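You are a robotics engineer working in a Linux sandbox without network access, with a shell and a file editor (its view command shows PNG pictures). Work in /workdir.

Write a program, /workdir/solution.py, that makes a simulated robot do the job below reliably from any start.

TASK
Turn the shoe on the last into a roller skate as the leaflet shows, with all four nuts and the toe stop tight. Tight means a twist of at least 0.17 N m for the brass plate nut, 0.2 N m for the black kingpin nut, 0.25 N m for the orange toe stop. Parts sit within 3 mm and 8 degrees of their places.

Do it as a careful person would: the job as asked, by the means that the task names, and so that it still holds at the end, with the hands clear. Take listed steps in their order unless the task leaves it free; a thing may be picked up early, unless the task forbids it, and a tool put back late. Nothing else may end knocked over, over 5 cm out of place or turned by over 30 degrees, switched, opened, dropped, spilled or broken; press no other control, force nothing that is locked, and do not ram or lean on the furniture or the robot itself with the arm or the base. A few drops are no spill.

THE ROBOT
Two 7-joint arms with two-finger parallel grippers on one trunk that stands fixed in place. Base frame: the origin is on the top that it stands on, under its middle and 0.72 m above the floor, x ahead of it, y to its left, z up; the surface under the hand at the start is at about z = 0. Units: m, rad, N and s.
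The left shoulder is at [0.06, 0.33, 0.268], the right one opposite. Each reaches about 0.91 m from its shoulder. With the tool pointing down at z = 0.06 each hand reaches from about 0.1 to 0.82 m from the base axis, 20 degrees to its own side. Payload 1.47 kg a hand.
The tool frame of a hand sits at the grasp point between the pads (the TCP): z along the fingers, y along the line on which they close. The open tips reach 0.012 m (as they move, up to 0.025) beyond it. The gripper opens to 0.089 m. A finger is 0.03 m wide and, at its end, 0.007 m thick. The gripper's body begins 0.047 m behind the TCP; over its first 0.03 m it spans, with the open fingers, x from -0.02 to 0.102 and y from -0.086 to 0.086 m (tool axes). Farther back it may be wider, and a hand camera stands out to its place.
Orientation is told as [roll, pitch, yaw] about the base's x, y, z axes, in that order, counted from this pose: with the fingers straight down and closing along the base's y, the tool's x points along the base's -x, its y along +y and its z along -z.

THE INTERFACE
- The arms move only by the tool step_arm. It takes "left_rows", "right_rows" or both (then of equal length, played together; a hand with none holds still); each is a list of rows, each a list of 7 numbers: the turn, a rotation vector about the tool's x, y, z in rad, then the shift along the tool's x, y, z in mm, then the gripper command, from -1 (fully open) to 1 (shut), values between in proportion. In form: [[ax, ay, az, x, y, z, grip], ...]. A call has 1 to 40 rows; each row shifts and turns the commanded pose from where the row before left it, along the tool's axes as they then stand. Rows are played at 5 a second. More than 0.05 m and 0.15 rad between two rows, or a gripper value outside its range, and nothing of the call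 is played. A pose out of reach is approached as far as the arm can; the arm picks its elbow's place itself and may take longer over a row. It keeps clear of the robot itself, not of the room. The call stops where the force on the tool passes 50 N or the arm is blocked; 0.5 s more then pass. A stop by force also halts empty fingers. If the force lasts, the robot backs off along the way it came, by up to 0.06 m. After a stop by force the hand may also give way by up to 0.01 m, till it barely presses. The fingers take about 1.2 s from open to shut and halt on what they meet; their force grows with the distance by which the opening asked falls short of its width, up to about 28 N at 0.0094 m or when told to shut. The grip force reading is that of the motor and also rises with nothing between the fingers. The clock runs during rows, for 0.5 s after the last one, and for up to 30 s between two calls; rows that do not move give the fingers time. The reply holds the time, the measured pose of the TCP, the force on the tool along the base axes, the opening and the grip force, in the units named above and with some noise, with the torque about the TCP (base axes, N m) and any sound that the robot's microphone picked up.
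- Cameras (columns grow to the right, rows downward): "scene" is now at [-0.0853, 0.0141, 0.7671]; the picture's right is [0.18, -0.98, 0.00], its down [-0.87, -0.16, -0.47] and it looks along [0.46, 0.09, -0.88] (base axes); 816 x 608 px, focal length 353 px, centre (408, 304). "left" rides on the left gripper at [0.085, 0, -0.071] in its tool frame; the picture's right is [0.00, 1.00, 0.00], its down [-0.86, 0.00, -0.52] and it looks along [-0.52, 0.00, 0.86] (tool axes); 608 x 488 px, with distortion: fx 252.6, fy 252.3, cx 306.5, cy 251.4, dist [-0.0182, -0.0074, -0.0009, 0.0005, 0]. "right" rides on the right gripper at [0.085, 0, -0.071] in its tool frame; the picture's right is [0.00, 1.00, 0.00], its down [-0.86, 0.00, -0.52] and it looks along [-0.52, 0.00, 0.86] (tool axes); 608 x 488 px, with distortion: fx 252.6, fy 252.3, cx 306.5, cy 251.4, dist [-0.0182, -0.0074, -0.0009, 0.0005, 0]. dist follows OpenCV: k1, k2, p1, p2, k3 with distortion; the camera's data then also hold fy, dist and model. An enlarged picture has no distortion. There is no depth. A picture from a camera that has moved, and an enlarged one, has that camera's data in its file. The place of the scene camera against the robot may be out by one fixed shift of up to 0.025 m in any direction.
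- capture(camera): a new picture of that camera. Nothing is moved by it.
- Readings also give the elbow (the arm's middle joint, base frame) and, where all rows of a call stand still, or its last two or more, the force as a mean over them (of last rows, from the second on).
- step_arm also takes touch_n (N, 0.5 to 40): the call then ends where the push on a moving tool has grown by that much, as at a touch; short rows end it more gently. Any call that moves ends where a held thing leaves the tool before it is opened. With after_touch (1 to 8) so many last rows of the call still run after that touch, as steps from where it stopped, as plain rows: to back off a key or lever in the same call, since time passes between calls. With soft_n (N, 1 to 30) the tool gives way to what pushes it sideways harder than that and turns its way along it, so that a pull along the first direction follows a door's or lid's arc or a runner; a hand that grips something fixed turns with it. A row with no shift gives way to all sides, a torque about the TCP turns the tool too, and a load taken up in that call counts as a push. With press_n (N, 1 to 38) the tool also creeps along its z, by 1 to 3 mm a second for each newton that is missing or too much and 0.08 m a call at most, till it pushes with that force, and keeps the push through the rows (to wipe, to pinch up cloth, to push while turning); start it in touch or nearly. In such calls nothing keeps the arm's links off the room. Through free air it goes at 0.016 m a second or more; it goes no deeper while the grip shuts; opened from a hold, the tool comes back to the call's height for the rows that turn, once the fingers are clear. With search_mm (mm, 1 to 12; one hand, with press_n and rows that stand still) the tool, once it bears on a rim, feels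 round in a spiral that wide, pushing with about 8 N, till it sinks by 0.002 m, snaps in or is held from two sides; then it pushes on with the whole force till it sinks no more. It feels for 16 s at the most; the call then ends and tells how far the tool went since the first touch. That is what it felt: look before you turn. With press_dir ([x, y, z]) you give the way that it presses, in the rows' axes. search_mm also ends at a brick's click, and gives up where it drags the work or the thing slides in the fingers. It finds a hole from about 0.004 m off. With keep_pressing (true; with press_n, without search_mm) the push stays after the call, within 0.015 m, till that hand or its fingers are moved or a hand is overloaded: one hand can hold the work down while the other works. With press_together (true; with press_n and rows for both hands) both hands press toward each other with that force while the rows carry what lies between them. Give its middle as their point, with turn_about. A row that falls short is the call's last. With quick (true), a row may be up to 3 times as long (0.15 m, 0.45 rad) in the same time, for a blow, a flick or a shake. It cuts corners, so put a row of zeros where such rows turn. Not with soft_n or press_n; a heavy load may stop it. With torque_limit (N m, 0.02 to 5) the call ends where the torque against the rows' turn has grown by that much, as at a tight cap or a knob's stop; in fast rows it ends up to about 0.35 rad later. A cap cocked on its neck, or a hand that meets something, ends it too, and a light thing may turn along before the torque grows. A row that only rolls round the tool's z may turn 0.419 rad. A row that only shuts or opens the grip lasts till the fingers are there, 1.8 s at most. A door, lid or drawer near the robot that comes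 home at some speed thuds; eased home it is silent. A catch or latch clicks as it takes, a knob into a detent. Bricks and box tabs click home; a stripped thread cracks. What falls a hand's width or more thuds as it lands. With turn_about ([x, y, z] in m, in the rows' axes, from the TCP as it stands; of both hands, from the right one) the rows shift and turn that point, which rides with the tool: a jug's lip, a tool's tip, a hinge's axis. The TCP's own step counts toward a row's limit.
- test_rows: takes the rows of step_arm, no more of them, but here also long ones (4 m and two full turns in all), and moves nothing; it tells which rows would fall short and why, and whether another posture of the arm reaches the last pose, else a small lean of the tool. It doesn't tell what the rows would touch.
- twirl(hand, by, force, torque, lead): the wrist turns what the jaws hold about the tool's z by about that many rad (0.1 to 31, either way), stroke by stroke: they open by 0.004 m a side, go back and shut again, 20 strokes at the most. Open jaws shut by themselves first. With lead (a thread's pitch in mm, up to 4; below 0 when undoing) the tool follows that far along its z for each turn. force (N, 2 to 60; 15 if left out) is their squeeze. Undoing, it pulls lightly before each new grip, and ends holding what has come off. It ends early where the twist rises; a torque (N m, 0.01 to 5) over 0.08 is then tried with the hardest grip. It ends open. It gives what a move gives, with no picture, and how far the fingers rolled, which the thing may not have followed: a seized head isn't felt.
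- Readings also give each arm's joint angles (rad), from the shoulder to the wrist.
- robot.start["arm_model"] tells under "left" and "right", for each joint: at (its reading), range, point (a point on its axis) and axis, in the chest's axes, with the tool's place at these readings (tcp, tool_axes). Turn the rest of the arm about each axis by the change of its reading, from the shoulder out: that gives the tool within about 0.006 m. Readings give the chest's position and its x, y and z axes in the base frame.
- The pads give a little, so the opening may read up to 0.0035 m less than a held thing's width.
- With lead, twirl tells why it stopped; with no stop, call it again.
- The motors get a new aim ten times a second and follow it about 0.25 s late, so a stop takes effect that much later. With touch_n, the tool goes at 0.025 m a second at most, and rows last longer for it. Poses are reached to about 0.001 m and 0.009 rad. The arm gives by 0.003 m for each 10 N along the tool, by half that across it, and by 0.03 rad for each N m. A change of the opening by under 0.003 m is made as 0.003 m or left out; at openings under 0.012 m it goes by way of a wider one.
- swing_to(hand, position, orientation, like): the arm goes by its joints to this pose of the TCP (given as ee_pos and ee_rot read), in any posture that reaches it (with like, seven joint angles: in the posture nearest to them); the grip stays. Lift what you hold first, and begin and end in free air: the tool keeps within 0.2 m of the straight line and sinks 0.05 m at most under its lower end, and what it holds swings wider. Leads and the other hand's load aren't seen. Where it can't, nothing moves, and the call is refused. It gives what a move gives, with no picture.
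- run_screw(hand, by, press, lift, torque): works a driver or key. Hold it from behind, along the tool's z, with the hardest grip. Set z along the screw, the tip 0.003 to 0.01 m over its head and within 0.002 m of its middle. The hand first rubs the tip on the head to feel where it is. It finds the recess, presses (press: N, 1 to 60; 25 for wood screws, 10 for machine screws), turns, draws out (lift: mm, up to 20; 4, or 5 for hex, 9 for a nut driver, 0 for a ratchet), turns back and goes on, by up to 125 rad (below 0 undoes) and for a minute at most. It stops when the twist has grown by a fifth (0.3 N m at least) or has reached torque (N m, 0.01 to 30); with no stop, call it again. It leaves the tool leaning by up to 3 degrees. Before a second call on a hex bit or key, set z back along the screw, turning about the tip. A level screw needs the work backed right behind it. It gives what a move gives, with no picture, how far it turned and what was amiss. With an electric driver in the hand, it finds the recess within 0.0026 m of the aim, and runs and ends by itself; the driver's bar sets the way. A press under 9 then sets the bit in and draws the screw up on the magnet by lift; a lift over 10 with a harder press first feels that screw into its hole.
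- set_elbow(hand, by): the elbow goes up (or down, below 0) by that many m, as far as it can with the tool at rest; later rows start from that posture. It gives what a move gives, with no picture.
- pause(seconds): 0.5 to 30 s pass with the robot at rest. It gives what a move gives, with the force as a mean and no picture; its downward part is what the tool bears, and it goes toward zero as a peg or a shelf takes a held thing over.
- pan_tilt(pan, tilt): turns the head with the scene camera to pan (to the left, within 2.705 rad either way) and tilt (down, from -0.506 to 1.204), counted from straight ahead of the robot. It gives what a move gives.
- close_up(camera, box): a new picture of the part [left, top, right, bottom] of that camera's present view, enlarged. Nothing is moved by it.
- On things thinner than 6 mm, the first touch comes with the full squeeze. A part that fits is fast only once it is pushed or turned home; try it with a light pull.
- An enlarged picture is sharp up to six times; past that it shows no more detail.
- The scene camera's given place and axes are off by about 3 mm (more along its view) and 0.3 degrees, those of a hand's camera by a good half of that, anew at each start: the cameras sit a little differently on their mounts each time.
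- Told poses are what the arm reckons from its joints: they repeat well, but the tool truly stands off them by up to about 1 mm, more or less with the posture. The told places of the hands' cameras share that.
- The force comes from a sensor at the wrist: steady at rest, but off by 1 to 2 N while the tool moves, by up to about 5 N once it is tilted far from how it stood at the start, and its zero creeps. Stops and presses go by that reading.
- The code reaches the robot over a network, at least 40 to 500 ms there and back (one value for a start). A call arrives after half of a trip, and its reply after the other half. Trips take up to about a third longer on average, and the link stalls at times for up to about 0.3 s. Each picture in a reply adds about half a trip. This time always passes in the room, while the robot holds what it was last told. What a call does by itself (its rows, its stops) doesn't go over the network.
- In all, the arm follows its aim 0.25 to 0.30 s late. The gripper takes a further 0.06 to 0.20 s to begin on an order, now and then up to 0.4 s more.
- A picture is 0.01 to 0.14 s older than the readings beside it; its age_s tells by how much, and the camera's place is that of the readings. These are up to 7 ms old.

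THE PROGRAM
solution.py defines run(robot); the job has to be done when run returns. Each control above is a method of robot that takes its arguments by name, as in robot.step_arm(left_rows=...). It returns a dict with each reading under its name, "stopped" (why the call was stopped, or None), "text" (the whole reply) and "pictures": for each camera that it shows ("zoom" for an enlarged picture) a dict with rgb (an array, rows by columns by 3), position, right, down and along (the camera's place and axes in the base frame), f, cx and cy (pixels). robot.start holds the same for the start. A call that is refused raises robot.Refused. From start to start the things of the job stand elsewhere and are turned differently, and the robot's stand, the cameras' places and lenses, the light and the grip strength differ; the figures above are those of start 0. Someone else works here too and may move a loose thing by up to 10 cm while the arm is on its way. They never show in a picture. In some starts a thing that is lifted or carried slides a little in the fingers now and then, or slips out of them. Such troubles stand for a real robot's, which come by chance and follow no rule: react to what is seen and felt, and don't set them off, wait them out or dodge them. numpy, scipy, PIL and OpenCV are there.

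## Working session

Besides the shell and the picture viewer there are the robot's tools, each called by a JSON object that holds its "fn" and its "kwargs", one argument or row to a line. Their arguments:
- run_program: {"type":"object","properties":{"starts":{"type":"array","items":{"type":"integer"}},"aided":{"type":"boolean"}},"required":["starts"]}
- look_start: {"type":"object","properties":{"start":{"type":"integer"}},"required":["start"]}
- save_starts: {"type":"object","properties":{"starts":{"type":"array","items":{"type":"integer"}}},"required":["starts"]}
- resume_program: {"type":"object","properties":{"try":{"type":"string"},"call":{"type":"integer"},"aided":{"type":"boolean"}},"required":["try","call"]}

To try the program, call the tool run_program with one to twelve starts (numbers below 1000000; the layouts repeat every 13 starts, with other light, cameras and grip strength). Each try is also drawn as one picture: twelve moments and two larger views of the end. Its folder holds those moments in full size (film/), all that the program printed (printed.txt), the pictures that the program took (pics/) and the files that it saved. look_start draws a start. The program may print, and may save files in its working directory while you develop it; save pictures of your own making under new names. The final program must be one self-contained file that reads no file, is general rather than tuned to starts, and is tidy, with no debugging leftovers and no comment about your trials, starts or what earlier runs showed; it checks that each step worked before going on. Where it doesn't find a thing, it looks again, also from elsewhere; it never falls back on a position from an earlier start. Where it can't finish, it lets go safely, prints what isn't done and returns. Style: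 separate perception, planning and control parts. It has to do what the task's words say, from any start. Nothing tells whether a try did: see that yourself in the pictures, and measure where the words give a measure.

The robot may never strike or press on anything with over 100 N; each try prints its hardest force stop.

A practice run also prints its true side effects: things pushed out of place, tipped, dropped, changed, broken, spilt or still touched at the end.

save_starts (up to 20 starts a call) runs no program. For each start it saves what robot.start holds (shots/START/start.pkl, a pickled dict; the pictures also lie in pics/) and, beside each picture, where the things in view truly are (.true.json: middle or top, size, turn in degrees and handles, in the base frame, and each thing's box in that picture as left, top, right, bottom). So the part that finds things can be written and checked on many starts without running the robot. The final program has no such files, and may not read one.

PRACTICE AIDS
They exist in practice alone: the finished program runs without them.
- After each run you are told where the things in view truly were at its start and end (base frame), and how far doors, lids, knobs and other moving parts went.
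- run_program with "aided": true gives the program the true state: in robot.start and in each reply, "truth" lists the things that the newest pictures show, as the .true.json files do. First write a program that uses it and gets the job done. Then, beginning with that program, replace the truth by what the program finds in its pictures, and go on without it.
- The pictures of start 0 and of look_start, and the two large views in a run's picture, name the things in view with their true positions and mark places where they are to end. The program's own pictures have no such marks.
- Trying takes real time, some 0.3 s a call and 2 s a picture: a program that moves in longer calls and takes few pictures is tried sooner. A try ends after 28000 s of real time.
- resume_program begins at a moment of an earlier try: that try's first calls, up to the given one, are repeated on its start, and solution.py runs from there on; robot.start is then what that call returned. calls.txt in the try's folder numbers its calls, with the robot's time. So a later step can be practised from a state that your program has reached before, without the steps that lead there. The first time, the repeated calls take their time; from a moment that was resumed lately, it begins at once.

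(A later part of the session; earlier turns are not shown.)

```bash
cd /workdir; cat src/d_motion.py src/e_grasping.py
```

```text
# =================================================================================================
# Planning: the arm's postures, the free room, and ways through it
# =================================================================================================

class Kinematics:
    """Where a seven-joint arm's tool is for given joint angles, and the other way round."""

    def __init__(self, model, chest):
        self.zero = np.array(model["at"])
        self.low, self.high = np.array(model["range"]).T
        self.points = carry(chest, 1000 * np.array(model["point"]))
        self.axes = unit(model["axis"]) @ chest[:3, :3].T
        tool = shift(*(1000 * np.array(model["tcp"])))
        tool[:3, :3] = Rotation.from_matrix(np.array(model["tool_axes"]).T).as_matrix()
        self.tool = chest @ tool
        self.shoulder = self.points[0]
        self.sense = np.sign(self.axes[0, 2])

    def forward(self, joints):
        """The tool's pose, and a point on each joint's axis and its direction."""
        rotation, offset = np.eye(3), np.zeros(3)
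        points, axes = np.empty((2, 7, 3))
        for i, change in enumerate(joints - self.zero):
            points[i], axes[i] = rotation @ self.points[i] + offset, rotation @ self.axes[i]
            rotation = rotation @ cv2.Rodrigues(change * self.axes[i])[0]
            offset = points[i] - rotation @ self.points[i]
        pose = shift(*offset)
        pose[:3, :3] = rotation
        return pose @ self.tool, points, axes

    def solve(self, goal, joints, keep_swivel=False):
        """The joint angles near the given ones that bring the tool to a pose, or None."""
        joints, least = np.array(joints, float), np.inf
        for count in range(25):
            pose, points, axes = self.forward(joints)
            error = np.r_[(goal - pose)[:3, 3] / 300, rotation_vector(goal @ inverse(pose))]
            if length(error) < 3e-4:
                return joints
            if count > 5 and length(error) > 0.9 * least:
                break
            least = length(error)
            jacobian = np.vstack([np.cross(axes, pose[:3, 3] - points).T / 300, axes.T])
            jacobian[:, 2] *= not keep_swivel
            change = jacobian.T @ np.linalg.solve(jacobian @ jacobian.T + 1e-3 * np.eye(6), error)
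            joints += change / max(1, np.abs(change).max() / 0.5)
            joints[:6] = np.clip(joints, self.low, self.high)[:6]
        return None

    def slack(self, joints):
        """How far the joints are from the ends of their ranges."""
        return min((joints - self.low).min(), (self.high - joints).min())

    def bearing(self, place):
        return np.arctan2(*(place - self.shoulder)[1::-1])

    def posture(self, goal, swivels=(0.0,)):
        """Elbow-up joint angles for a tool pose that leave every joint some play, or None."""
        bearing = self.bearing(carry(goal, (0, 0, -240)))
        roll = (bearing - np.arctan2(-goal[1, 0], -goal[0, 0])) % (2 * np.pi) - np.pi
        for swivel in swivels:
            guess = [self.sense * bearing - swivel, -0.3, swivel, 2.4, 0, 1.0, self.sense * roll]
            joints = self.solve(goal, guess, keep_swivel=True)
            if joints is not None:
                joints[6] = (joints[6] + np.pi) % (2 * np.pi) - np.pi
                if self.slack(joints) > 0.06 and abs(joints[4]) < 2.0:
                    return joints
        return None

    def follow(self, joints, goal):
        """The joint angles after a straight move to a pose, or None if a joint runs out."""
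        start = self.forward(joints)[0]
        steps = 1 + int(gap_between(start, goal)[0] / 30)
        turning = rotation_vector(inverse(start) @ goal)
        for share in np.arange(1, steps + 1) / steps:
            place = start[:3, 3] + share * (goal - start)[:3, 3]
            after = self.solve(moved_to(start @ spin(share * turning), place), joints)
            if after is None or self.slack(after) < 0.02 or np.abs(after - joints).max() > 0.6:
                return None
            joints = after
        return joints

    def raised(self, joints, height):
        """A posture above the given one with the tool upright and the wrist rolled alike."""
        place = place_of(self.forward(joints)[0])
        bearing = self.bearing(place)
        radius = np.clip(length((place - self.shoulder)[:2]), 260, 560)
        place = self.shoulder * (1, 1, 0) + (radius * np.cos(bearing), radius * np.sin(bearing), height)
        yaw = bearing - np.pi - self.sense * np.clip(joints[6], -2.9, 2.9)
        return self.posture(shift(*place) @ spin(yaw * Z) @ DOWN)


def hand_boxes(opening, load=None):
    """The boxes, in the tool's frame, around the hand and what it holds."""
    boxes = hand_shape(round(opening), round(opening)).solids
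    return boxes if load is None else (*boxes, Box(*zip(load.points.min(0), load.points.max(0))))


class Room:
    """Everything that one arm must keep clear of, as points, and the ground."""

    def __init__(self, arm, ground, solids):
        self.arm, self.ground = arm, ground
        self.points = np.concatenate([carry(pose, shape.skin) for shape, pose in solids])
        self.foreign = self.points[length((self.points - arm.shoulder)[:, :2]) > 90][::3]

    def height_of(self, points, margin=1.0):
        """How far the lowest of some points is above the board or the table."""
        points = points[points[:, 2] < points[:, 2].min() + BOARD_TOP]
        return (points[:, 2] - self.ground.level(points, margin, ())).min()

    def clearance(self, boxes, tool, sweep=np.zeros(3), enough=30.0):
        """The least distance to the things from boxes on the tool, while it shifts along its axes."""
        low = np.array([box.low for box in boxes]) + np.minimum(sweep, 0)
        high = np.array([box.high for box in boxes]) + np.maximum(sweep, 0)
        points = carry(inverse(tool), self.points)
        points = points[((points > low.min(0) - enough) & (points < high.max(0) + enough)).all(1), None]
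        gaps = np.maximum(np.maximum(low - points, points - high), 0)
        return np.sqrt(np.einsum("ijk,ijk->ij", gaps, gaps).min(initial=enough ** 2))

    def arm_clearance(self, joints, boxes):
        """The least distance from the hand and the forearm to anything, the ground included."""
        tool = self.arm.forward(joints)[0]
        corners = np.array([list(itertools.product(*zip(box.low, box.high))) for box in boxes]).reshape(-1, 3)
        return min(self.clearance(boxes, tool), self.link_clearance(joints), self.height_of(carry(tool, corners), 10))

    def link_clearance(self, joints):
        elbow, wrist = self.arm.forward(joints)[1][[3, 5]]
        return length(self.foreign[:, None] - np.linspace(elbow, wrist, 5)).min() - 60

    def reach(self, *poses):
        """The posture at the first of some poses, if the tool can go on straight through the others."""
        postures = [self.arm.posture(poses[0])]
        for pose in poses[1:]:
            postures.append(None if postures[-1] is None else self.arm.follow(postures[-1], pose))
        if postures[-1] is not None and min(map(self.link_clearance, postures)) > 10:
            return postures[0]
        return None

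    def sees(self, eye, target):
        """Whether nothing tall stands between an eye and a target."""
        offsets = self.points[self.points[:, 2] > target[2] + 45] - target
        line = unit(eye - target)
        offsets = offsets[offsets @ line < length(eye - target)]
        return length(np.cross(offsets, line)).min(initial=np.inf) > 16


TRAVEL_HEIGHT = 320.0


def routes(room, start, goal, boxes):
    """Lists of postures that lead by joint moves from start to goal, the best first."""
    def clearance(a, b):
        steps = 2 + int(max(np.abs(b - a)[:6].max() / 0.06, abs(b - a)[6] / 0.2))
        return min(room.arm_clearance(joints, boxes) for joints in np.linspace(a, b, steps))

    wanted = min(18.0, *(0.85 * room.arm_clearance(end, boxes) for end in (start, goal)))
    up, over = room.arm.raised(start, TRAVEL_HEIGHT), room.arm.raised(goal, TRAVEL_HEIGHT)
    unrolled = None if over is None else room.arm.raised(np.r_[start[:6], over[6]], TRAVEL_HEIGHT)
    second_best = []
    for vias in ([], [up], [over], [up, over], [up, unrolled, over]):
        if all(via is not None for via in vias):
            route = [*vias, goal]
            least = min(clearance(a, b) for a, b in zip([start, *vias], route))
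            if least >= max(wanted, 4):
                yield route
            elif least >= 4:
                second_best.append((-least, len(second_best), route))
    yield from (route for *_, route in sorted(second_best))


def travel_time(start, goal):
    return max(np.abs(goal - start)[:6].max(), 0.5 * abs(goal - start)[6])


def viewpoints(room, joints, target, height, boxes):
    """Postures from which the hand's camera looks down at a target, the handiest first."""
    for extra, aside in ((0, 0.25), (0, 0), (60, 0.1), (60, 0.4), (130, 0.1), (130, 0.45)):
        found = []
        for yaw in range(0, 360, 20):
            eye = shift(*target) @ shift(z=height + extra) @ turn(Z, yaw) @ DOWN @ shift(aside * (height + extra))
            tool = eye @ shift(*-CAMERA_PLACE)
            if room.clearance(boxes, tool) >= 22 and room.sees(place_of(eye), target):
                posture = room.reach(tool)
                if posture is not None:
                    found.append(posture)
        yield from sorted(found, key=lambda posture: travel_time(joints, posture))[:3]


def parking(arm):
    """A posture that leaves the table to the other arm."""
    bearing = 55 * np.sign(arm.shoulder[1])
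    return arm.posture(shift(*arm.shoulder[:2], TRAVEL_HEIGHT) @ turn(Z, bearing) @ shift(300) @ turn(Z, 180) @ DOWN)


# =================================================================================================
# Planning: how to take a part, how to bring it to its seat and where to put it down
# =================================================================================================

STEEPEST = 62.0         # the tool's tilt
HOVER = 75.0            # the gap between a carried part and the sole
RELEASE = 6.0           # how much wider the jaws go to leave a part


@dataclass
class Grasp:
    tool: np.ndarray        # where the jaws shut
    load: Thing             # the part in the tool's frame, once they are shut
    opening: float
    cost: float
    ready: np.ndarray = None        # the posture from which the hand goes straight in

    @property
    def before(self):
        return self.tool @ shift(z=-85 if self.load.part in RINGS else -100)

    @property
    def after(self):
        return shift(z=60) @ self.tool


def squared(thing):
    """The pose of a round part, turned about its axis till its y axis lies level."""
    axis = thing.pose[:3, 2] * (np.sign(thing.pose[2, 2]) if thing.part in RINGS else 1)
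    heading = np.arctan2(axis[1], axis[0]) if length(axis[:2]) > 1e-3 else 0.0
    return shift(*thing.place) @ spin(heading * Z) @ turn(Y, angle_between(axis, Z))


def holds(part):
    """The ways to hold a part, as (cost, the tool's pose in the part's frame)."""
    def tool(aside=0.0, short=0.0):
        return DOWN @ shift(-aside, 0, part.bite - short - finger_reach(part.width))

    if part is PLATE:
        return [(0.0, shift(14, 0, 3) @ turn(Z, yaw) @ tool()) for yaw in (0, 180)]
    if part is TRUCK:
        return [(roll / 4, turn(Y, -roll) @ shift(y=side * 14) @ turn(Z, yaw) @ tool())
                for roll in (0, 8, 16, 24) for side in (-1, 1) for yaw in (-90, 90)]
    waist, most = (8, 165) if part is TOE_STOP else (0, 90)
    return [(abs(lean) / 10 + off_centre + off_depth, shift(z=waist) @ turn(Y, lean) @ tool(aside, short))
            for lean in (*range(-most, most + 1, 15), -8, 8)
            for aside, off_centre in ((3, 0), (-4, 0.6), (10, 1.2), (-10, 1.2))
            for short, off_depth in ((0, 0), (2, 1), (-3, 0))[:3 if abs(lean) > 20 else 2]]


def grasp_poses(thing, hold):
    """The tool poses at which shutting the jaws gives a hold."""
    if thing.part not in ROUND:
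        return [thing.pose @ hold]
    pose = squared(thing)
    return [pose @ turn(Z, yaw) @ hold for yaw in range(0, 360, 15)]


def seatings(room, seat, place, load, joints):
    """The (tool pose, posture above it) pairs that bring a load to rest on its pin, the best first."""
    if tilt_of(inverse(load.pose) @ DOWN) > (20 if load.part in ROUND else 11):
        return
    boxes = hand_shape(round(load.part.width), round(load.part.width + RELEASE)).solids
    now, ranked = room.arm.forward(joints)[0], []
    for yaw in range(0, 360, 15) if load.part in ROUND else [0]:
        tool = shift(z=seat.landing) @ place @ turn(Z, yaw) @ inverse(load.pose)
        gap = min(room.clearance(boxes, shift(z=z) @ tool, enough=4) for z in (0, 15))
        if gap > 0.8 or load.part not in ROUND:
            ranked.append((gap_between(now, tool)[1] / 200 - gap, yaw, tool))
    for *_, tool in sorted(ranked):
        posture = room.reach(hover_over(tool, load), tool)
        if posture is not None:
            yield tool, posture


def hover_over(tool, load):
    return shift(z=SOLE_TOP + HOVER - carry(tool, load.points)[:, 2].min()) @ tool


def lettings(load):
    """The (cost, turn, height) at which a load can be let go over level ground, so that it comes to
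    lie well; the best first."""
    part = load.part
    tilts = {PLATE: [0], TRUCK: [TRUCK_DROOP, 10, 0], TOE_STOP: [0, 9, -9, 90, -90, 80, -80, 100, -100]}.get(
        part, [0, 11, -11, 22, -22, 32, -32])
    hand = hand_shape(round(part.width), round(part.width + 2 * RELEASE))
    found = []
    for tilt in tilts:
        lying = turn(Y, tilt)
        tool = lying @ inverse(load.pose)
        if tilt_of(tool @ DOWN) <= STEEPEST:
            bottom, tips = carry(lying, part.shape.skin)[:, 2].min(), carry(tool, hand.skin)[:, 2].min() - 0.7
            if tips > bottom - 2.5:
                cost = abs(tilt) / 12 + max(bottom - tips, 0) + tilt_of(tool @ DOWN) / 25
                found.append((cost, lying, -min(bottom, tips)))
    return sorted(found, key=lambda letting: letting[0])


def put_downs(room, load, near):
    """The (tool pose, posture above it) pairs that lay a load on a free spot of the board."""
    part, ground = load.part, room.ground
    spots = carry(ground.shoe, [(x, y, FLOOR) for x in spaced(*BOARD_X, 30) for y in spaced(*BOARD_Y, 30)])
    spots = spots[ground.over(BOARD, spots, -min(part.size, 50) - 22)]
    spots = [spot for spot in spots if length((room.points - spot)[:, :2]).min() > min(part.size, 45) + 22]
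    spots.sort(key=lambda spot: length(spot - near) + 2 * abs(length((spot - room.arm.shoulder)[:2]) - 400))
    boxes = hand_boxes(part.width + 2 * RELEASE, load)
    for _, lying, height in lettings(load):
        for spot in spots[:25]:
            for yaw in range(0, 360, 30):
                tool = shift(*spot) @ shift(z=height) @ turn(Z, yaw) @ lying @ inverse(load.pose)
                if room.clearance(boxes, tool, -50 * Z) > 14:
                    posture = room.reach(shift(z=60) @ tool, tool, tool @ shift(z=-50))
                    if posture is not None:
                        yield tool, posture


def best_grasp(room, thing, seat, place, joints, banned=()):
    """The handiest way for one arm to take a thing for its seat, or None.

    A grasp from which the thing has to be put down and taken anew costs more.
    """
    part, candidates = thing.part, []
    for cost, hold in holds(part):
        load = Thing(part, inverse(hold))
        for tool in grasp_poses(thing, hold):
            tilt = tilt_of(tool @ DOWN)
            candidates += [Grasp(tool, load, part.width + play, cost + tilt / 30 + 3 * abs(tool[2, 1]) + tight)
                           for play, tight in ((12, 0), (7, 1.5)) if tilt <= STEEPEST]

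    @lru_cache(maxsize=None)
    def sequel(load):
        if next(seatings(room, seat, place, load, joints), None):
            return 0.0
        return min([5 + cost for cost, *_ in lettings(load)], default=np.inf)

    best = None
    for grasp in sorted(candidates, key=lambda grasp: grasp.cost):
        limit = np.inf if best is None else best.cost
        if grasp.cost >= limit:
            break
        if grasp.cost + sequel(grasp.load) >= limit or any(sum(gap_between(grasp.tool, tool)) < 10 for tool in banned):
            continue
        hand = hand_shape(round(part.width), round(grasp.opening))
        gap = room.clearance(hand.solids, grasp.tool, -60 * Z, enough=8)
        height = room.height_of(carry(grasp.tool, hand.skin)) if gap > 2 else 0
        grasp.cost += sequel(grasp.load) + (8 - gap) / 3 + max(2 - height, 0)
        if height > 0.6 and grasp.cost < limit:
            grasp.ready = room.reach(grasp.before, grasp.tool, grasp.after)
            if grasp.ready is not None:
                grasp.cost += 0.3 * travel_time(joints, grasp.ready)
                best = grasp if grasp.cost < limit else best
    return best
```

```bash
cd /workdir; cat src/f_arm.py src/g_looking.py
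```

```text
# =================================================================================================
# Control: the arms
# =================================================================================================

class Arm:
    """Moves one arm and reads it, in mm and in poses."""

    def __init__(self, robot, side):
        self.robot, self.side, self.reply = robot, side, robot.start
        chest = shift(*(1000 * np.array(robot.start["chest position"])))
        chest[:3, :3] = np.array(robot.start["chest axes"]).T
        self.kinematics = Kinematics(robot.start["arm_model"][side], chest)
        self.aim = self.tool                    # the commanded pose
        self.opening = self.width               # the commanded opening
        self.load = None                        # what it holds, in the tool's frame
        self.shoe = None                        # where the shoe stands by this arm's reckoning
        self.camera_error = np.zeros(3)         # in the tool's frame
        self.tint = 1.0
        self.lens, self.lens_tool = Picture(robot.start["pictures"][side]), self.tool

    def read(self, name):
        return np.array(self.reply[f"{self.side}_{name}"], float)

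    @property
    def tool(self):
        pose = shift(*(1000 * self.read("ee_pos")))
        pose[:3, :3] = Rotation.from_euler("xyz", self.read("ee_rot")).as_matrix()
        return pose @ DOWN

    @property
    def joints(self):
        return self.read("joint angles")

    @property
    def width(self):
        return 1000 * float(self.read("grip_width"))

    @property
    def roll(self):
        """The wrist's angle, counted the way that tightens."""
        return self.kinematics.sense * self.joints[6]

    def picture(self, screens=(), place=None, reach=None):
        """A picture of the hand's camera: all that it sees, or enlarged around a place."""
        if place is None:
            data = self.robot.capture(camera=self.side)["pictures"][self.side]
        else:
            corners = place + reach * np.r_[np.eye(3), -np.eye(3)]
            pixels = self.lens.project(carry(self.lens_tool @ inverse(self.tool), corners))
            size = self.lens.size
            half = size / 2 * np.clip((np.ptp(pixels, axis=0) / size).max(), 0.17, 1)
            middle = np.clip((pixels.min(0) + pixels.max(0)) / 2, half, size - half)
            box = [int(value) for value in (*(middle - half), *(middle + half))]
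            data = self.robot.close_up(camera=self.side, box=box)["pictures"]["zoom"]
        hand = hand_shape(round(self.width), round(self.width)), self.tool
        return Picture(data, self.tool[:3, :3] @ self.camera_error, self.tint, [hand, *screens])

    def check_load(self):
        if self.load is not None and self.width < self.load.part.width - 5:
            part, self.load = self.load.part, None
            raise Trouble(f"the {part.name} left the fingers")

    def row(self, change=np.eye(4)):
        grip = np.clip(1 - 2 * self.opening / WIDEST_OPENING, -1, 1)
        return [float(value) for value in (*rotation_vector(change), *change[:3, 3], grip)]

    def rows_to(self, goal, step=35.0, turning=0.13):
        """Rows for a straight move from the commanded pose."""
        vector = rotation_vector(inverse(self.aim) @ goal)
        count = max(1, int(np.ceil(max(gap_between(self.aim, goal)[0] / step, length(vector) / turning))))
        poses = [moved_to(self.aim @ spin(share * vector), self.aim[:3, 3] + share * (goal - self.aim)[:3, 3])
                 for share in np.linspace(0, 1, count + 1)]
        return [self.row(inverse(a) @ b) for a, b in zip(poses, poses[1:])]

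    def play(self, rows, **options):
        """Plays rows and returns why they were stopped, or None."""
        for first in range(0, len(rows), 40):
            batch = rows[first:first + 40]
            self.reply = self.robot.step_arm(**{f"{self.side}_rows": batch}, **options)
            for row in batch:
                self.aim = self.aim @ shift(*row[3:6]) @ spin(row[:3])
            if self.reply["stopped"] or "press_n" in options:
                self.aim = self.tool
            self.check_load()
            if self.reply["stopped"]:
                return self.reply["stopped"]
        return None

    def move(self, goal, step=35.0, **options):
        return self.play(self.rows_to(goal, step), **options)

    def can_reach(self, goal):
        return "fall short" not in self.robot.test_rows(**{f"{self.side}_rows": self.rows_to(goal)})["text"]

    def settle(self, goal, within=0.7):
        """Moves to a pose and takes out what the arm's friction leaves of the way."""
        stopped = self.move(goal, 10, touch_n=7)
        for _ in range(3):
            error = (goal - self.tool)[:3, 3]
            if stopped or length(np.cross(error, goal[:3, 2])) < within:
                break
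            stopped = self.move(shift(*(0.7 * error)) @ self.aim, touch_n=7)
        return stopped

    def grip(self, opening):
        if abs(opening - self.opening) > 0.5:
            self.opening = opening
            self.play([self.row()])

    def let_go(self, play=RELEASE):
        part, self.load = self.load.part, None
        self.grip(part.width + play)

    def swing(self, joints):
        """Goes to a posture by the joints; False if the robot will not."""
        goal = self.kinematics.forward(joints)[0]
        orientation = Rotation.from_matrix((goal @ DOWN)[:3, :3]).as_euler("xyz")
        try:
            self.reply = self.robot.swing_to(hand=self.side, position=(place_of(goal) / 1000).tolist(),
                                             orientation=orientation.tolist(), like=joints.tolist())
        except self.robot.Refused:
            return False
        self.aim = self.tool if self.reply["stopped"] else goal
        self.check_load()
        if self.reply["stopped"]:
            raise Trouble(f"the {self.side} arm was stopped on its way")
        return True

    def go(self, room, posture):
        """Goes to a posture by a clear route; False if there is none."""
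        for skipped in range(3):
            ways = routes(room, self.joints, posture, hand_boxes(self.width, self.load))
            route = next(itertools.islice(ways, skipped, None), None)
            if route is None or all(self.swing(via) for via in route):
                return route is not None
        return False


class Bench:
    """The two arms, of which one works while the other stands aside, and the scene before them."""

    def __init__(self, robot):
        self.robot = robot
        self.arms = [Arm(robot, side) for side in ("left", "right")]
        self.arm = None
        self.scene = Scene(find_shoe(robot), [arm.kinematics.shoulder for arm in self.arms])
        self.dismissed = []                 # places that looked like a part and were none

    def room(self, arm=None, without=None):
        things = [thing for thing in self.scene.loose if thing is not without]
        return Room((arm or self.arm).kinematics, self.scene.ground, self.scene.solids(things))

    def park(self, arm):
        posture = parking(arm.kinematics)
        if travel_time(arm.joints, posture) > 0.2 and not arm.go(self.room(arm), posture):
            raise Trouble(f"the {arm.side} arm finds no way out")

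    def use(self, arm):
        if arm is not self.arm:
            self.park(self.other(arm))
            self.arm = arm
            self.scene.shoe = self.scene.shoe if arm.shoe is None else arm.shoe

    def other(self, arm):
        return self.arms[arm is self.arms[0]]

    def arm_for(self, place):
        return min(self.arms, key=lambda arm: abs(place[1] - arm.kinematics.shoulder[1]) - 150 * (arm is self.arm))

    def view(self, target, height):
        """Brings the camera above a target; False if it cannot get there."""
        room, arm = self.room(), self.arm
        postures = viewpoints(room, arm.joints, target, height, hand_boxes(arm.width, arm.load))
        return any(arm.go(room, posture) for posture in itertools.islice(postures, 8))

    def close_up(self, place, part):
        """An enlarged picture of a part at a place."""
        large = [thing for thing in self.scene.loose if thing.part in LARGE and length(thing.place - place) > 25]
        return self.arm.picture(self.scene.solids(large), place, part.size + 22)


# =================================================================================================
# Control: looking
# =================================================================================================

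TABLE_MIDDLE = np.array([300.0, 0.0, 0.0])


def find_shoe(robot):
    """The shoe's rough pose, from the first pictures or else by turning the head."""
    def pictures():
        yield from (robot.start["pictures"][camera] for camera in ("left", "right", "scene"))
        for pan, tilt in itertools.product((0.0, 0.5, -0.5), (1.15, 0.85)):
            robot.pan_tilt(pan=pan, tilt=tilt)
            yield robot.capture(camera="scene")["pictures"]["scene"]

    for data in pictures():
        fit = find_sole(Picture(data), TABLE_MIDDLE, 220)
        if fit.quality > 0.6:
            return fit.pose
    raise Trouble("the shoe is not to be seen")


def views_around(bench, tool, yaws):
    """Takes the tool to a pose in the shoe's frame, turned by each of some yaws; yields at each."""
    arm, room = bench.arm, bench.room()
    postures = [room.reach(bench.scene.shoe @ tool @ turn(Z, yaw) @ DOWN) for yaw in yaws]
    postures = sorted((posture for posture in postures if posture is not None), key=lambda posture: posture[6])
    if postures and abs(postures[-1][6] - arm.joints[6]) < abs(postures[0][6] - arm.joints[6]):
        postures.reverse()
    yield from (posture for posture in postures if arm.go(room, posture))


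def measure_shoe(bench, arm):
    """Finds the studs from four sides, which also tells how the camera sits on the hand."""
    scene = bench.scene
    bench.use(arm)
    for first_yaw in (0, 30, 60):
        if not bench.view(place_of(scene.shoe), 240 + first_yaw):
            continue
        arm.tint = 1.0
        picture = arm.picture(scene.solids([]))
        tint = board_tint(picture, scene.ground)
        arm.tint = 1.0 if tint is None else tint
        picture.screens = picture.screens[:1]
        sole = find_sole(picture, place_of(scene.shoe), 45)
        if sole.quality > 0.5 and bench.other(arm).shoe is None:
            scene.shoe = sole.pose
        sightings = []
        for _ in views_around(bench, shift(z=75), range(first_yaw, 360, 90)):
            studs = find_studs(arm.picture([], carry(scene.shoe, 9 * Z), 40), scene.shoe)
            if studs.quality > 0.45:
                sightings.append((arm.tool, studs.pose))
        if len(sightings) >= 3:
            shoe, camera_error, disagreement = calibrate(sightings)
            if disagreement < 1.3:
                scene.shoe = arm.shoe = shoe
                arm.camera_error = camera_error
                return
    raise Trouble(f"the {arm.side} camera does not make out the studs")


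def measure_plate(bench):
    """Finds where, within the play of its holes, the plate lies on the sole."""
    scene = bench.scene
    others = [(seat.part.shape, scene.place_for(seat)) for seat in scene.fitted if seat.part is not PLATE]
    for yaws in ((90, 270), (60, 240)):
        pictures = [bench.arm.picture(others) for _ in views_around(bench, shift(22, 0, 100), yaws)]
        fit = fit_shape(PLATE.shape, scene.shoe @ scene.plate, pictures, (1.5, 1.5, 0.5, 0.3, 0.3, 2), 2.5)
        if fit.quality > 0.4:
            plate = inverse(scene.shoe) @ fit.pose
            scene.plate = shift(*plate[:2, 3]) @ turn(Z, heading_of(plate))
            return
    raise Trouble("the plate is not to be seen on the sole")


def inspect(bench, parts, rough, earlier=()):
    """Takes an enlarged picture of a place; returns which of some parts lies there, and the picture."""
    picture = bench.close_up(place_of(rough), max(parts, key=lambda part: part.size))
    return identify(parts, rough, [*earlier, picture], bench.scene.ground), picture


def look_round(bench, least=0.11):
    """Takes a picture and brings what is known of the loose parts in it up to date."""
    scene = bench.scene
    picture = bench.arm.picture(scene.solids([]))
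    fixed, view = list(picture.screens), ground_view(picture, scene.ground)

    def plain(place, radius):
        points = place + radius * np.array([X, Y, -X, -Y])
        return in_range(picture, place) and picture.shows(points).all()

    def matches(thing, rough):
        return length(picture.onto_level(thing.place, rough[2, 3]) - place_of(rough)) < 8 + thing.part.size / 4

    for kinds in (*([part] for part in LARGE), RINGS):
        parts = [part for part in kinds if scene.wanted(part)]
        if not parts:
            continue
        if kinds is RINGS:
            picture.screens += [(thing.part.shape, thing.pose) for thing in scene.loose if thing.part in LARGE]
        hints = find_spots(view, least) if kinds is RINGS else find_patches(parts[0], view)
        for thing in [thing for thing in scene.loose if thing.part in parts]:
            if plain(thing.place, 0.6 * thing.part.size) and not any(matches(thing, rough) for rough in hints):
                scene.loose.remove(thing)
                hints.append(thing.rough)
                bench.dismissed = [place for place in bench.dismissed if length(place - thing.place) > 20]
        for rough in hints:
            known = any(matches(thing, rough) for thing in scene.loose if thing.part in parts)
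            if not known and plain(place_of(rough), 4) and all(length(place_of(rough) - at) > 9 for at in bench.dismissed):
                found, _ = inspect(bench, parts, rough)
                if found is None:
                    bench.dismissed.append(place_of(rough))
                elif all(length(found.place - thing.place) > 10 for thing in scene.loose):
                    scene.add(found)
    picture.screens = fixed
    return picture


def search(bench, parts):
    """Looks over the board and then over the table, view by view, till all of some parts are found."""
    scene = bench.scene
    for margin, height, least in ((0, 330, 0.11), (100, 260, 0.07), (60, 200, 0.04)):
        bench.dismissed = []
        xs, ys = (spaced(low - margin, high + margin, 30) for low, high in (BOARD_X, BOARD_Y))
        unseen = carry(scene.shoe, [(x, y, FLOOR + 9) for x in xs for y in ys])
        unseen = unseen[~SHOE.holds(carry(inverse(scene.shoe), unseen)) & ~scene.trunk.holds(unseen)]
        for _ in range(16):
            if not any(scene.missing(part) for part in parts):
                return
            if len(unseen):
                crowd = (length(unseen[:, None] - unseen) < 0.4 * height).sum(1)
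                handy = [1 if bench.arm_for(place) is bench.arm else 0.2 for place in unseen]
                target = unseen[np.argmax(crowd * handy / (300 + length(unseen - place_of(bench.arm.tool))))]
                bench.use(bench.arm_for(target))
                if bench.view(target, height):
                    picture = look_round(bench, least)
                    unseen = unseen[~(in_range(picture, unseen) & picture.shows(unseen))]
                unseen = unseen[length(unseen - target) > 45]


def examine(bench, thing, earlier=()):
    """Takes an enlarged picture of a loose thing, corrects its pose by it and returns the picture."""
    scene = bench.scene
    parts = [part for part in RINGS if scene.wanted(part)] if thing.part in RINGS else [thing.part]
    found, picture = inspect(bench, parts, thing.rough, earlier)
    if found is None or found.part is not thing.part:
        scene.loose.remove(thing)
        if found is not None:
            scene.add(found)
        raise Trouble(f"the {thing.part.name} is not where it was seen")
    thing.pose, thing.quality = found.pose, found.quality
    return picture


def look_at_load(bench):
    arm = bench.arm
    picture = arm.picture([], carry(arm.tool, arm.load.place), arm.load.part.size + 14)
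    arm.load = find_in_hand(arm.load, arm.tool, picture)


def height_on_pin(bench, seat, least):
    """How far above its seat the part is seen on its pin, or None if it is not there."""
    scene, arm = bench.scene, bench.arm
    place = scene.place_for(seat)
    over = scene.plate @ shift(seat.pose[0, 3], 0, 125)
    at_hand = [None] if length((place_of(arm.tool) - place_of(place))[:2]) < 30 else []
    best = None
    for _ in itertools.chain(at_hand, views_around(bench, over, (0, 180))):
        picture = bench.close_up(place_of(place) + seat.entry / 3 * Z, seat.part)
        found = find_on_pin(seat, place, picture)
        best = found if best is None or found.quality > best.quality else best
        if best.quality > least + 0.1 and best.place[2] - place[2, 3] < 2.5:
            break
    return best.place[2] - place[2, 3] if best is not None and best.quality > least else None
```

```bash
cd /workdir; cat src/h_handling.py; cat dev/debug.py; cat dev/t_cred2.py; cat dev/t_plan.py
```

```text
# =================================================================================================
# Control: taking, placing and screwing
# =================================================================================================

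WRIST_SWEEP = 2.6           # rad either way


def rise(bench):
    """Lifts the hand straight up till it is clear of everything."""
    arm, room = bench.arm, bench.room()
    boxes = hand_boxes(arm.width, arm.load)
    for height in range(0, 150, 10):
        tool = shift(z=height) @ arm.aim
        if room.clearance(boxes, tool) > 25 and tool[2, 3] > 75:
            break
    if height and arm.move(tool, 20):
        raise Trouble(f"the {arm.side} hand does not come clear")


def plan_grasp(bench, arm, thing, seat):
    place = bench.scene.place_for(seat)
    return best_grasp(bench.room(arm, thing), thing, seat, place, arm.joints, thing.failed)


def look_closely(bench, arm, thing):
    """Looks at a loose thing and at what lies around it; returns the enlarged picture."""
    bench.use(arm)
    if not bench.view(thing.place, 170 if thing.part in RINGS else 210):
        raise Trouble(f"the {thing.part.name} cannot be looked at")
    look_round(bench)
    if thing not in bench.scene.loose:
        raise Trouble(f"the {thing.part.name} has been moved")
    return examine(bench, thing)


def get_ready(bench, thing, seat):
    """Brings the handier arm in front of a thing, looking at it on the way; returns the grasp."""
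    arm = bench.arm_for(thing.place)
    first = look_closely(bench, arm, thing)
    grasp = plan_grasp(bench, arm, thing, seat)
    if grasp is None or grasp.cost > 5:
        rival = plan_grasp(bench, bench.other(arm), thing, seat)
        if rival is not None and (grasp is None or rival.cost + 1 < grasp.cost):
            arm = bench.other(arm)
            first = look_closely(bench, arm, thing)
            grasp = plan_grasp(bench, arm, thing, seat)
    seen_twice = False
    for _ in range(8):
        if grasp is None:
            break
        arm.grip(grasp.opening)
        way, angle = gap_between(arm.tool, grasp.before)
        in_front = seen_twice and way < 20 and angle < 20
        if in_front and arm.can_reach(grasp.tool):
            return grasp
        if not in_front and arm.go(bench.room(), grasp.ready):
            examine(bench, thing, [first])
            seen_twice = True
        else:
            thing.failed.append(grasp.tool)
        grasp = plan_grasp(bench, arm, thing, seat)
    raise Trouble(f"there is no way to take the {thing.part.name}")


def close_on(arm, tool, load):
    """Goes straight in to a tool pose and shuts the jaws on a part."""
    part, opening = load.part, arm.opening
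    stopped = arm.move(tool @ shift(z=-45), 25) or arm.settle(tool @ shift(z=-14))
    stopped = stopped or arm.move(arm.aim @ shift(z=carry(inverse(arm.tool), place_of(tool))[2]), 3, touch_n=4)
    if stopped and gap_between(arm.tool, tool)[0] > 2.5:
        raise Trouble(f"the fingers met something on their way to the {part.name}")
    if stopped:
        arm.move(arm.aim @ shift(z=-0.7))
    arm.grip(0)
    if not -2.2 < arm.width - part.width < 3.2:
        arm.grip(opening)
        raise Trouble(f"the jaws did not get the {part.name}")
    miss = carry(inverse(arm.tool), place_of(tool)) * (1, 0, 1)
    arm.load = Thing(part, shift(*miss) @ load.pose)


def take(bench, seat):
    """Picks up a part for a seat."""
    scene, part = bench.scene, seat.part
    if scene.missing(part):
        search(bench, [part])
    if not scene.lying(part):
        raise Trouble(f"no {part.name} is to be found")
    thing = min(scene.lying(part), key=lambda thing: (len(thing.failed), -thing.quality))
    grasp = get_ready(bench, thing, seat)
    arm = bench.arm
    try:
        close_on(arm, grasp.tool, grasp.load)
    except Trouble:
        thing.failed.append(grasp.tool)
        arm.move(grasp.before, 20)
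        raise
    scene.loose.remove(thing)
    if arm.move(shift(z=15) @ arm.aim, 8, touch_n=15) or arm.move(grasp.after, 20):
        raise Trouble(f"the {part.name} does not come away")


def put_down(bench):
    """Lays what the hand holds on a free spot of the board."""
    arm, room = bench.arm, bench.room()
    for tool, posture in itertools.islice(put_downs(room, arm.load, place_of(arm.tool)), 12):
        if arm.go(room, posture) and arm.can_reach(tool):
            arm.move(shift(z=14) @ tool, 10, touch_n=7) or arm.move(shift(z=-2) @ tool, 3, touch_n=4)
            bench.scene.add(Thing(arm.load.part, arm.tool @ arm.load.pose))
            arm.let_go(2 * RELEASE)
            arm.move(arm.aim @ shift(z=-50), 15)
            return
    raise Trouble(f"there is no place for the {arm.load.part.name}")


def bring_over(bench, seat):
    """Carries the load above its pin; returns the tool pose at which it will come to rest on it, or
    None if it cannot go on as it is held."""
    arm, room, place = bench.arm, bench.room(), bench.scene.place_for(seat)
    for looked in (False, True, True):
        for tool, posture in itertools.islice(seatings(room, seat, place, arm.load, arm.joints), 4):
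            way, angle = gap_between(arm.tool, hover_over(tool, arm.load))
            if looked and way < 30 and angle < 25:
                return tool
            if arm.go(room, posture):
                look_at_load(bench)
                break
        else:
            break
    return None


def lower(arm, seat, tool):
    """Lowers the load down its pin, feeling for the way where it meets a rim."""
    def left():
        return arm.tool[2, 3] - tool[2, 3]

    for _ in range(3):
        arm.move(shift(z=-left() - 3) @ arm.aim, 3, touch_n=4)
        if left() > 2.5:
            arm.play([arm.row()] * 5, press_n=6, search_mm=4, press_dir=(-arm.tool[2, :3]).tolist())
        if left() <= 2.5:
            return
    if left() > seat.entry - seat.landing - 6:
        raise Trouble(f"the {seat.part.name} does not go on its pin")


def put_on(bench, seat):
    """Puts the load on its pin and lets go; False if it cannot go on as it is held."""
    arm, tool = bench.arm, bring_over(bench, seat)
    if tool is None:
        return False
    above = shift(z=seat.entry - seat.landing + 6) @ tool
    if sum(gap_between(arm.aim, hover_over(tool, arm.load))) > 6:
        arm.move(hover_over(tool, arm.load), 15)
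    if arm.settle(above):
        raise Trouble(f"the {seat.part.name} met something above its pin")
    lower(arm, seat, tool)
    arm.let_go(5 if seat.part.twist else RELEASE)
    return True


def take_hold_on_pin(bench, seat, height):
    """Grips a part that sits on its pin at a height; returns the tool pose at which it is seated."""
    arm, room, place = bench.arm, bench.room(), bench.scene.place_for(seat)
    arm.grip(seat.part.width + RELEASE)
    for _, hold in sorted(holds(seat.part), key=lambda choice: choice[0])[:4]:
        load = Thing(seat.part, inverse(hold))
        for tool, posture in itertools.islice(seatings(room, seat, place, load, arm.joints), 2):
            if arm.go(room, posture):
                close_on(arm, shift(z=height - seat.landing) @ tool, load)
                return tool
    raise Trouble(f"the {seat.name} is out of reach")


def screw_down(bench, seat):
    """Turns the nut that the open jaws stand around, stroke by stroke, till it is tight."""
    arm, part = bench.arm, seat.part
    axis = bench.scene.shoe @ bench.scene.plate @ shift(seat.pose[0, 3], 0, seat.tips + finger_reach(part.width))

    def stroke(angle, pitch, step):
        count = max(1, int(np.ceil(abs(angle) / step)))
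        return [arm.row(shift(z=pitch * angle / count / (2 * np.pi)) @ spin(angle / count * Z))] * count

    def take_anew(roll):
        arm.grip(part.width + 5)
        centred = axis @ turn(Z, heading_of(inverse(axis) @ arm.aim @ DOWN)) @ DOWN
        rows = arm.rows_to(centred, 5) + stroke(min(roll - arm.roll, 0), 0, 0.41)
        if arm.play(rows):
            raise Trouble(f"the fingers met something beside the {seat.name}")
        arm.grip(0)
        if abs(arm.width - part.width) > 2.5:
            arm.grip(part.width + 5)
            raise Trouble(f"the {seat.name} is not between the jaws")

    twist, snug = 1.35 * part.twist, False
    for _ in range(20):
        take_anew(1.0 if snug else -WRIST_SWEEP)
        if not snug:
            snug = "torque" in (arm.play(stroke(WRIST_SWEEP - arm.roll, 1.2 * PITCH, 0.41), torque_limit=0.1) or "")
        elif "torque" in (arm.play(stroke(1.2, 0, 0.04), torque_limit=twist) or ""):
            arm.grip(part.width + 5)
            return
        else:
            twist, snug = max(twist - 0.015, 1.15 * part.twist), False
    arm.grip(part.width + 5)
    raise Trouble(f"the {seat.name} does not get tight")


# =================================================================================================
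# Control: the job
# =================================================================================================

def free_hand(bench):
    """Brings the hand clear and lays down what it holds."""
    rise(bench)
    if bench.arm.load is not None:
        put_down(bench)


def do_step(bench, seat):
    """Does one step of the leaflet and makes sure of it."""
    scene, part = bench.scene, seat.part
    height, tight = None, False
    for _ in range(10):
        felt = False
        try:
            free_hand(bench)
            if height is None:
                take(bench, seat)
                felt = put_on(bench, seat)
            else:
                lower(bench.arm, seat, take_hold_on_pin(bench, seat, height))
                bench.arm.let_go(5)
                felt = True
            if felt and part.twist:
                screw_down(bench, seat)
                tight = True
        except Trouble as trouble:
            print(f"{seat.name}: {trouble}")
        try:
            free_hand(bench)
        except Trouble as trouble:
            print(f"{seat.name}: {trouble}")
        if bench.arm.load is None and (felt or height is not None or scene.missing(part)):
            height = height_on_pin(bench, seat, 0.3 if felt else 0.5)
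            if height is not None and height < 2.5 and (tight or not part.twist):
                scene.fitted.append(seat)
                return
    raise Trouble(f"the {seat.name} could not be fitted")


def run(robot):
    bench = None
    try:
        bench = Bench(robot)
        for arm in bench.arms[::-1]:
            measure_shoe(bench, arm)
            arm.grip(36)
        search(bench, (*LARGE, *RINGS))
        for seat in LEAFLET:
            do_step(bench, seat)
            if seat.part in (PLATE, BRASS):
                measure_plate(bench)
            print(f"{seat.name}: done")
    except (Trouble, robot.Refused) as trouble:
        print(f"Stopped: {trouble}.")
        print("Not done: " + ", ".join(seat.name for seat in LEAFLET[len(bench.scene.fitted) if bench else 0:]) + ".")
    if bench is not None and bench.arm is not None:
        try:
            free_hand(bench)
            bench.park(bench.arm)
        except (Trouble, robot.Refused) as trouble:
            print(f"The hand is not clear: {trouble}.")


# ---------------------------------------------------------------- DEV ONLY
import builtins, time, traceback
np.set_printoptions(precision=1, suppress=True, linewidth=200)
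LOG = open('log.txt', 'w'); STATE = dict(t=0, n=0, truth=[], bench=None)
def log(*a): builtins.print(f"[{STATE['n']} {STATE['t']:.0f}]", *a, file=LOG, flush=True)
def print(*a):
    log('##', *a)
    if 'done' != str(a[0])[-4:]: builtins.print(f"{STATE['t']:.0f}", *a)
TRUE_NAMES = {'brass nut':'brass plate nut','red cushion':'red truck cushion','white cushion':'white truck cushion','retainer':'cushion retainer','black nut':'black kingpin nut','green spacer':'green toe spacer','toe stop':'orange toe stop','truck':'skate truck','plate':'blue skate plate'}
def true_of(part, pose):
    c = carry(pose, (22.5, 0, 28.5) if part is PLATE else (5, 0, 0) if part is TRUCK else (0, 0, 0))
    ts = [t for t in STATE['truth'] if t['name'] == TRUE_NAMES[part.name]]
    if not ts: return ''
    t = min(ts, key=lambda t: length(1000 * np.array(t['centre']) - c))
    return f"ERR {c - 1000 * np.array(t['centre'])} true tilt {t['tilt']} yaw {t['yaw']}"
def brief(th): return 'None' if th is None else f"{th.part.name} {th.place} tilt {tilt_of(th.pose):.0f} hd {heading_of(th.pose):.0f} q {th.quality:.2f} {true_of(th.part, th.pose)}"
class Proxy:
    def __init__(s, r): s.r = r; s.start = r.start; s.Refused = r.Refused
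    def __getattr__(s, name):
        f = getattr(s.r, name)
        def call(**k):
            STATE['n'] += 1
            try: r = f(**k)
            except s.Refused as e: log('  .', name, 'REFUSED', str(e)[:200]); raise
            if r.get('truth'): STATE['truth'] = r['truth']
            if 't' in r and r['t'] is not None: STATE['t'] = float(r['t'])
            if name in ('step_arm', 'swing_to'):
                side = k.get('hand') or ('left' if 'left_rows' in k else 'right')
                o = {a: (np.round(b, 2) if a != 'press_dir' else '') for a, b in k.items() if a in ('touch_n', 'press_n', 'torque_limit')}
                extra = [l[:170] for l in r['text'].split('\n') if not l.startswith(('left', 'right', 't:', 'chest', 'head', 'stopped', 'truth')) and l.strip()]
                log('  .', name[:5], side[0], len(k.get(side + '_rows', [])), ' '.join(f'{a[:3]}{b}' for a, b in o.items()), 1000 * np.array(r[side + '_ee_pos']), np.degrees(r[side + '_ee_rot']).round(), 'F', np.array(r[side + '_ft_force']), 'Tz', r[side + '_wrist_torque'][2], 'w', round(1000 * r[side + '_grip_width'], 1), 'j7', round(r[side + '_joint angles'][6], 2), (r['stopped'] or '')[:90].replace('stopped in row', 'STOP').replace('the force on the tool changed by as much as was asked', 'touch'), *extra)
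            elif name == 'test_rows':
                if 'every row is in reach' not in r['text']: log('  . test', r['text'][:250])
            else: log('  .', name, k.get('box', ''))
            return r
        return call
def spy(name, show):
    f = globals()[name]
    def g(*a, **k):
        t = time.process_time(); r = f(*a, **k); log(name, show(r, *a), f'cpu {time.process_time() - t:.1f}'); return r
    globals()[name] = g
def rel(a, b):
    d = inverse(a) @ b; return f"{d[:3, 3]} {np.degrees(rotation_vector(d))}"
spy('identify', lambda r, parts, rough, pics, g: f"{len(parts)} at {place_of(rough)} x{len(pics)} -> {brief(r)}")
spy('find_sole', lambda r, *a: f"{place_of(r.pose)} {heading_of(r.pose):.1f} q {r.quality:.2f}")
spy('find_studs', lambda r, *a: f"{place_of(r.pose)} {heading_of(r.pose):.1f} q {r.quality:.2f}")
spy('calibrate', lambda r, *a: f"{place_of(r[0])} {heading_of(r[0]):.2f} cam {r[1]} dis {r[2]:.2f}")
spy('find_in_hand', lambda r, load, tool, p: f"{r.part.name} was {load.place} now {r.place} change {rel(load.pose, r.pose)} q {r.quality:.2f} {true_of(r.part, tool @ r.pose)}")
spy('find_on_pin', lambda r, seat, place, p: f"{seat.name} {rel(place, r.pose)} q {r.quality:.2f} {true_of(r.part, r.pose)}")
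spy('best_grasp', lambda r, room, th, *a: f"{'L' if room.arm.shoulder[1] > 0 else 'R'} {th.part.name} " + ('None' if r is None else f"c {r.cost:.1f} at {place_of(r.tool)} tilt {tilt_of(r.tool @ DOWN):.0f} lean {tilt_of(inverse(r.load.pose) @ DOWN):.0f} held {r.load.place} op {r.opening:.0f}"))
spy('measure_plate', lambda r, b: f"{place_of(b.scene.plate)} {heading_of(b.scene.plate):.2f}")
spy('search', lambda r, b, parts: f"{len(b.scene.loose)} known; missing {[p.name for p in (*LARGE, *RINGS) if b.scene.missing(p)]}")
spy('lower', lambda r, arm, seat, tool: f"{seat.name} off {place_of(arm.tool) - place_of(tool)}")
_run = run
def run(robot):
    try: _run(Proxy(robot))
    except Exception: log(traceback.format_exc()); builtins.print(traceback.format_exc()[-900:])
    builtins.print('end', STATE['t'], 'cpu', round(time.process_time()))
from runs import *
import scipy.linalg
D=pickle.load(open('cred.pkl','rb')); PART={p.name:p for p in (*S.RINGS,*S.LARGE)}
def outline_share(part,pose,p,thr):
    pts=S.carry(pose,part.shape.skin); uv=p.project(pts); c=uv.mean(0); px=p.focal[0]/S.length(pose[:3,3]-p.eye)
    a=np.radians(np.arange(0,360,10)); d=np.c_[np.cos(a),np.sin(a)]
    hull=cv2.convexHull(uv.astype(np.float32))[:,0]; e=np.roll(hull,-1,0)-hull; nrm=S.unit(e[:,::-1]*(1,-1)); off=((hull-c)*nrm).sum(1)
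    rad=np.where(d@nrm.T>1e-3,off/np.maximum(d@nrm.T,1e-3),np.inf).min(1)
    col=lambda mm: np.log(S.sample(p.rgb,(c+d*(rad+mm*px)[:,None])[None])[0]+25)
    diff=S.length(col(-1.3)-col(2.0))
    return np.mean(np.clip(diff/thr,0,1)**2)
rows=[]
for d in D:
    part=PART[d['part']]; p=picture(d['rec']); T=d['pose']
    pts,tan=p.edges_of(part.shape,T); allp,_=part.shape.edges(S.carry(S.inverse(T),p.eye))
    if len(pts)<5: rows.append((d['real'],d['q'],0,0,0,S.tilt_of(T))); continue
    P=S.carry(T,pts); t=tan@T[:3,:3].T
    ac,off,sure=p.edge_offsets(P,t,0.35); n=S.unit(p.project(P+t)-p.project(P))
    bal=scipy.linalg.eigh((n*sure[:,None]).T@n,n.T@n+1e-6*np.eye(2),eigvals_only=True)
    vis=p.shows(S.carry(T,allp)).mean()
    rows.append((d['real'],d['q'],bal[0]/max(sure.mean(),1e-6),vis,outline_share(part,T,p,0.25),S.tilt_of(T)))
A=np.array(rows,float); np.save('cred.npy',A)
np.set_printoptions(precision=2)
for name in PART:
    for real in (1,0):
        m=np.array([d['part']==name for d in D])&(A[:,0]==real)&(A[:,1]>0.36)
        if m.sum(): print(name[:8],'real' if real else 'phan',m.sum(),*[f"{k}{np.percentile(A[m,i],[0,10,50] if real else [50,90,100])}" for i,k in ((1,'q'),(2,'bal'),(3,'vis'),(4,'out'))], 'tilted',(A[m,5]>10).sum())
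from data import *
from fake import Fake
np.set_printoptions(precision=1,suppress=True,linewidth=190)
F='/workdir/dev/poses.pkl'
if not os.path.exists(F):
    P={}
    for n in STARTS:
        g=S.Ground(shoe_of(n)); P[n]=[]
        for t,w,zs in groups(n):
            part=getattr(S,NAMES[t['name']]); c=np.array(t['centre'])*1000
            rough=S.shift(*c)@S.turn(S.Z,0 if part in S.ROUND else t['yaw'])
            th=S.locate(part,rough,[pic(e) for e in zs],g)
            P[n].append((NAMES[t['name']],th.pose,th.quality))
    pickle.dump(P,open(F,'wb'))
P=pickle.load(open(F,'rb'))
only=[int(a) for a in sys.argv[1:]] or STARTS
for n in only:
    r=Fake(S,n%13); arms=[S.Arm(r,s) for s in ('left','right')]
    sc=S.Scene(shoe_of(n),[a.kinematics.shoulder for a in arms]); sc.loose=[S.Thing(getattr(S,k),T,q) for k,T,q in P[n]]
    print('LAYOUT',n%13,len(sc.loose))
    for seat in S.LEAFLET:
        if not sc.lying(seat.part): sc.fitted.append(seat); continue
        th=sc.lying(seat.part)[0]; out=[]; t0=time.time()
        for a in sorted(arms,key=lambda a:abs(a.kinematics.shoulder[1]-th.place[1])):
            room=S.Room(a.kinematics,sc.ground,sc.solids([x for x in sc.loose if x is not th]))
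            q=a.kinematics.raised(a.kinematics.posture(S.shift(*th.place[:2],320)@S.DOWN) if 0 else S.parking(a.kinematics),320)
            g=S.best_grasp(room,th,seat,sc.place_for(seat),q)
            if g is None: out.append(a.side+' none'); continue
            s=next(S.seatings(room,seat,sc.place_for(seat),g.load,q),None)
            d='direct' if s else 'put' if next(S.put_downs(room,g.load,th.place),None) else 'STUCK'
            hand=S.hand_shape(round(th.part.width),round(g.opening))
            out.append(f"{a.side[0]} c{g.cost:.1f} tilt{S.tilt_of(g.tool@S.DOWN):.0f} lean{S.tilt_of(S.inverse(g.load.pose)@S.DOWN):.0f} at{g.load.place} op{g.opening:.0f} gap{room.clearance(hand.solids,g.tool):.1f} {d}"+(f" sg{room.clearance(S.hand_shape(round(th.part.width),round(th.part.width+6)).solids,s[0]):.1f}" if s else ''))
            if g.cost<5: break
        if len(out)>1 or S.tilt_of(th.pose)>1 and th.part is not S.TRUCK or n==only[0] or g.cost>2.5: print(' ',seat.name[:14],th.place,f'{S.tilt_of(th.pose):.0f}',' | '.join(out),f'{time.time()-t0:.1f}s')
        sc.loose.remove(th); sc.fitted.append(seat)
```

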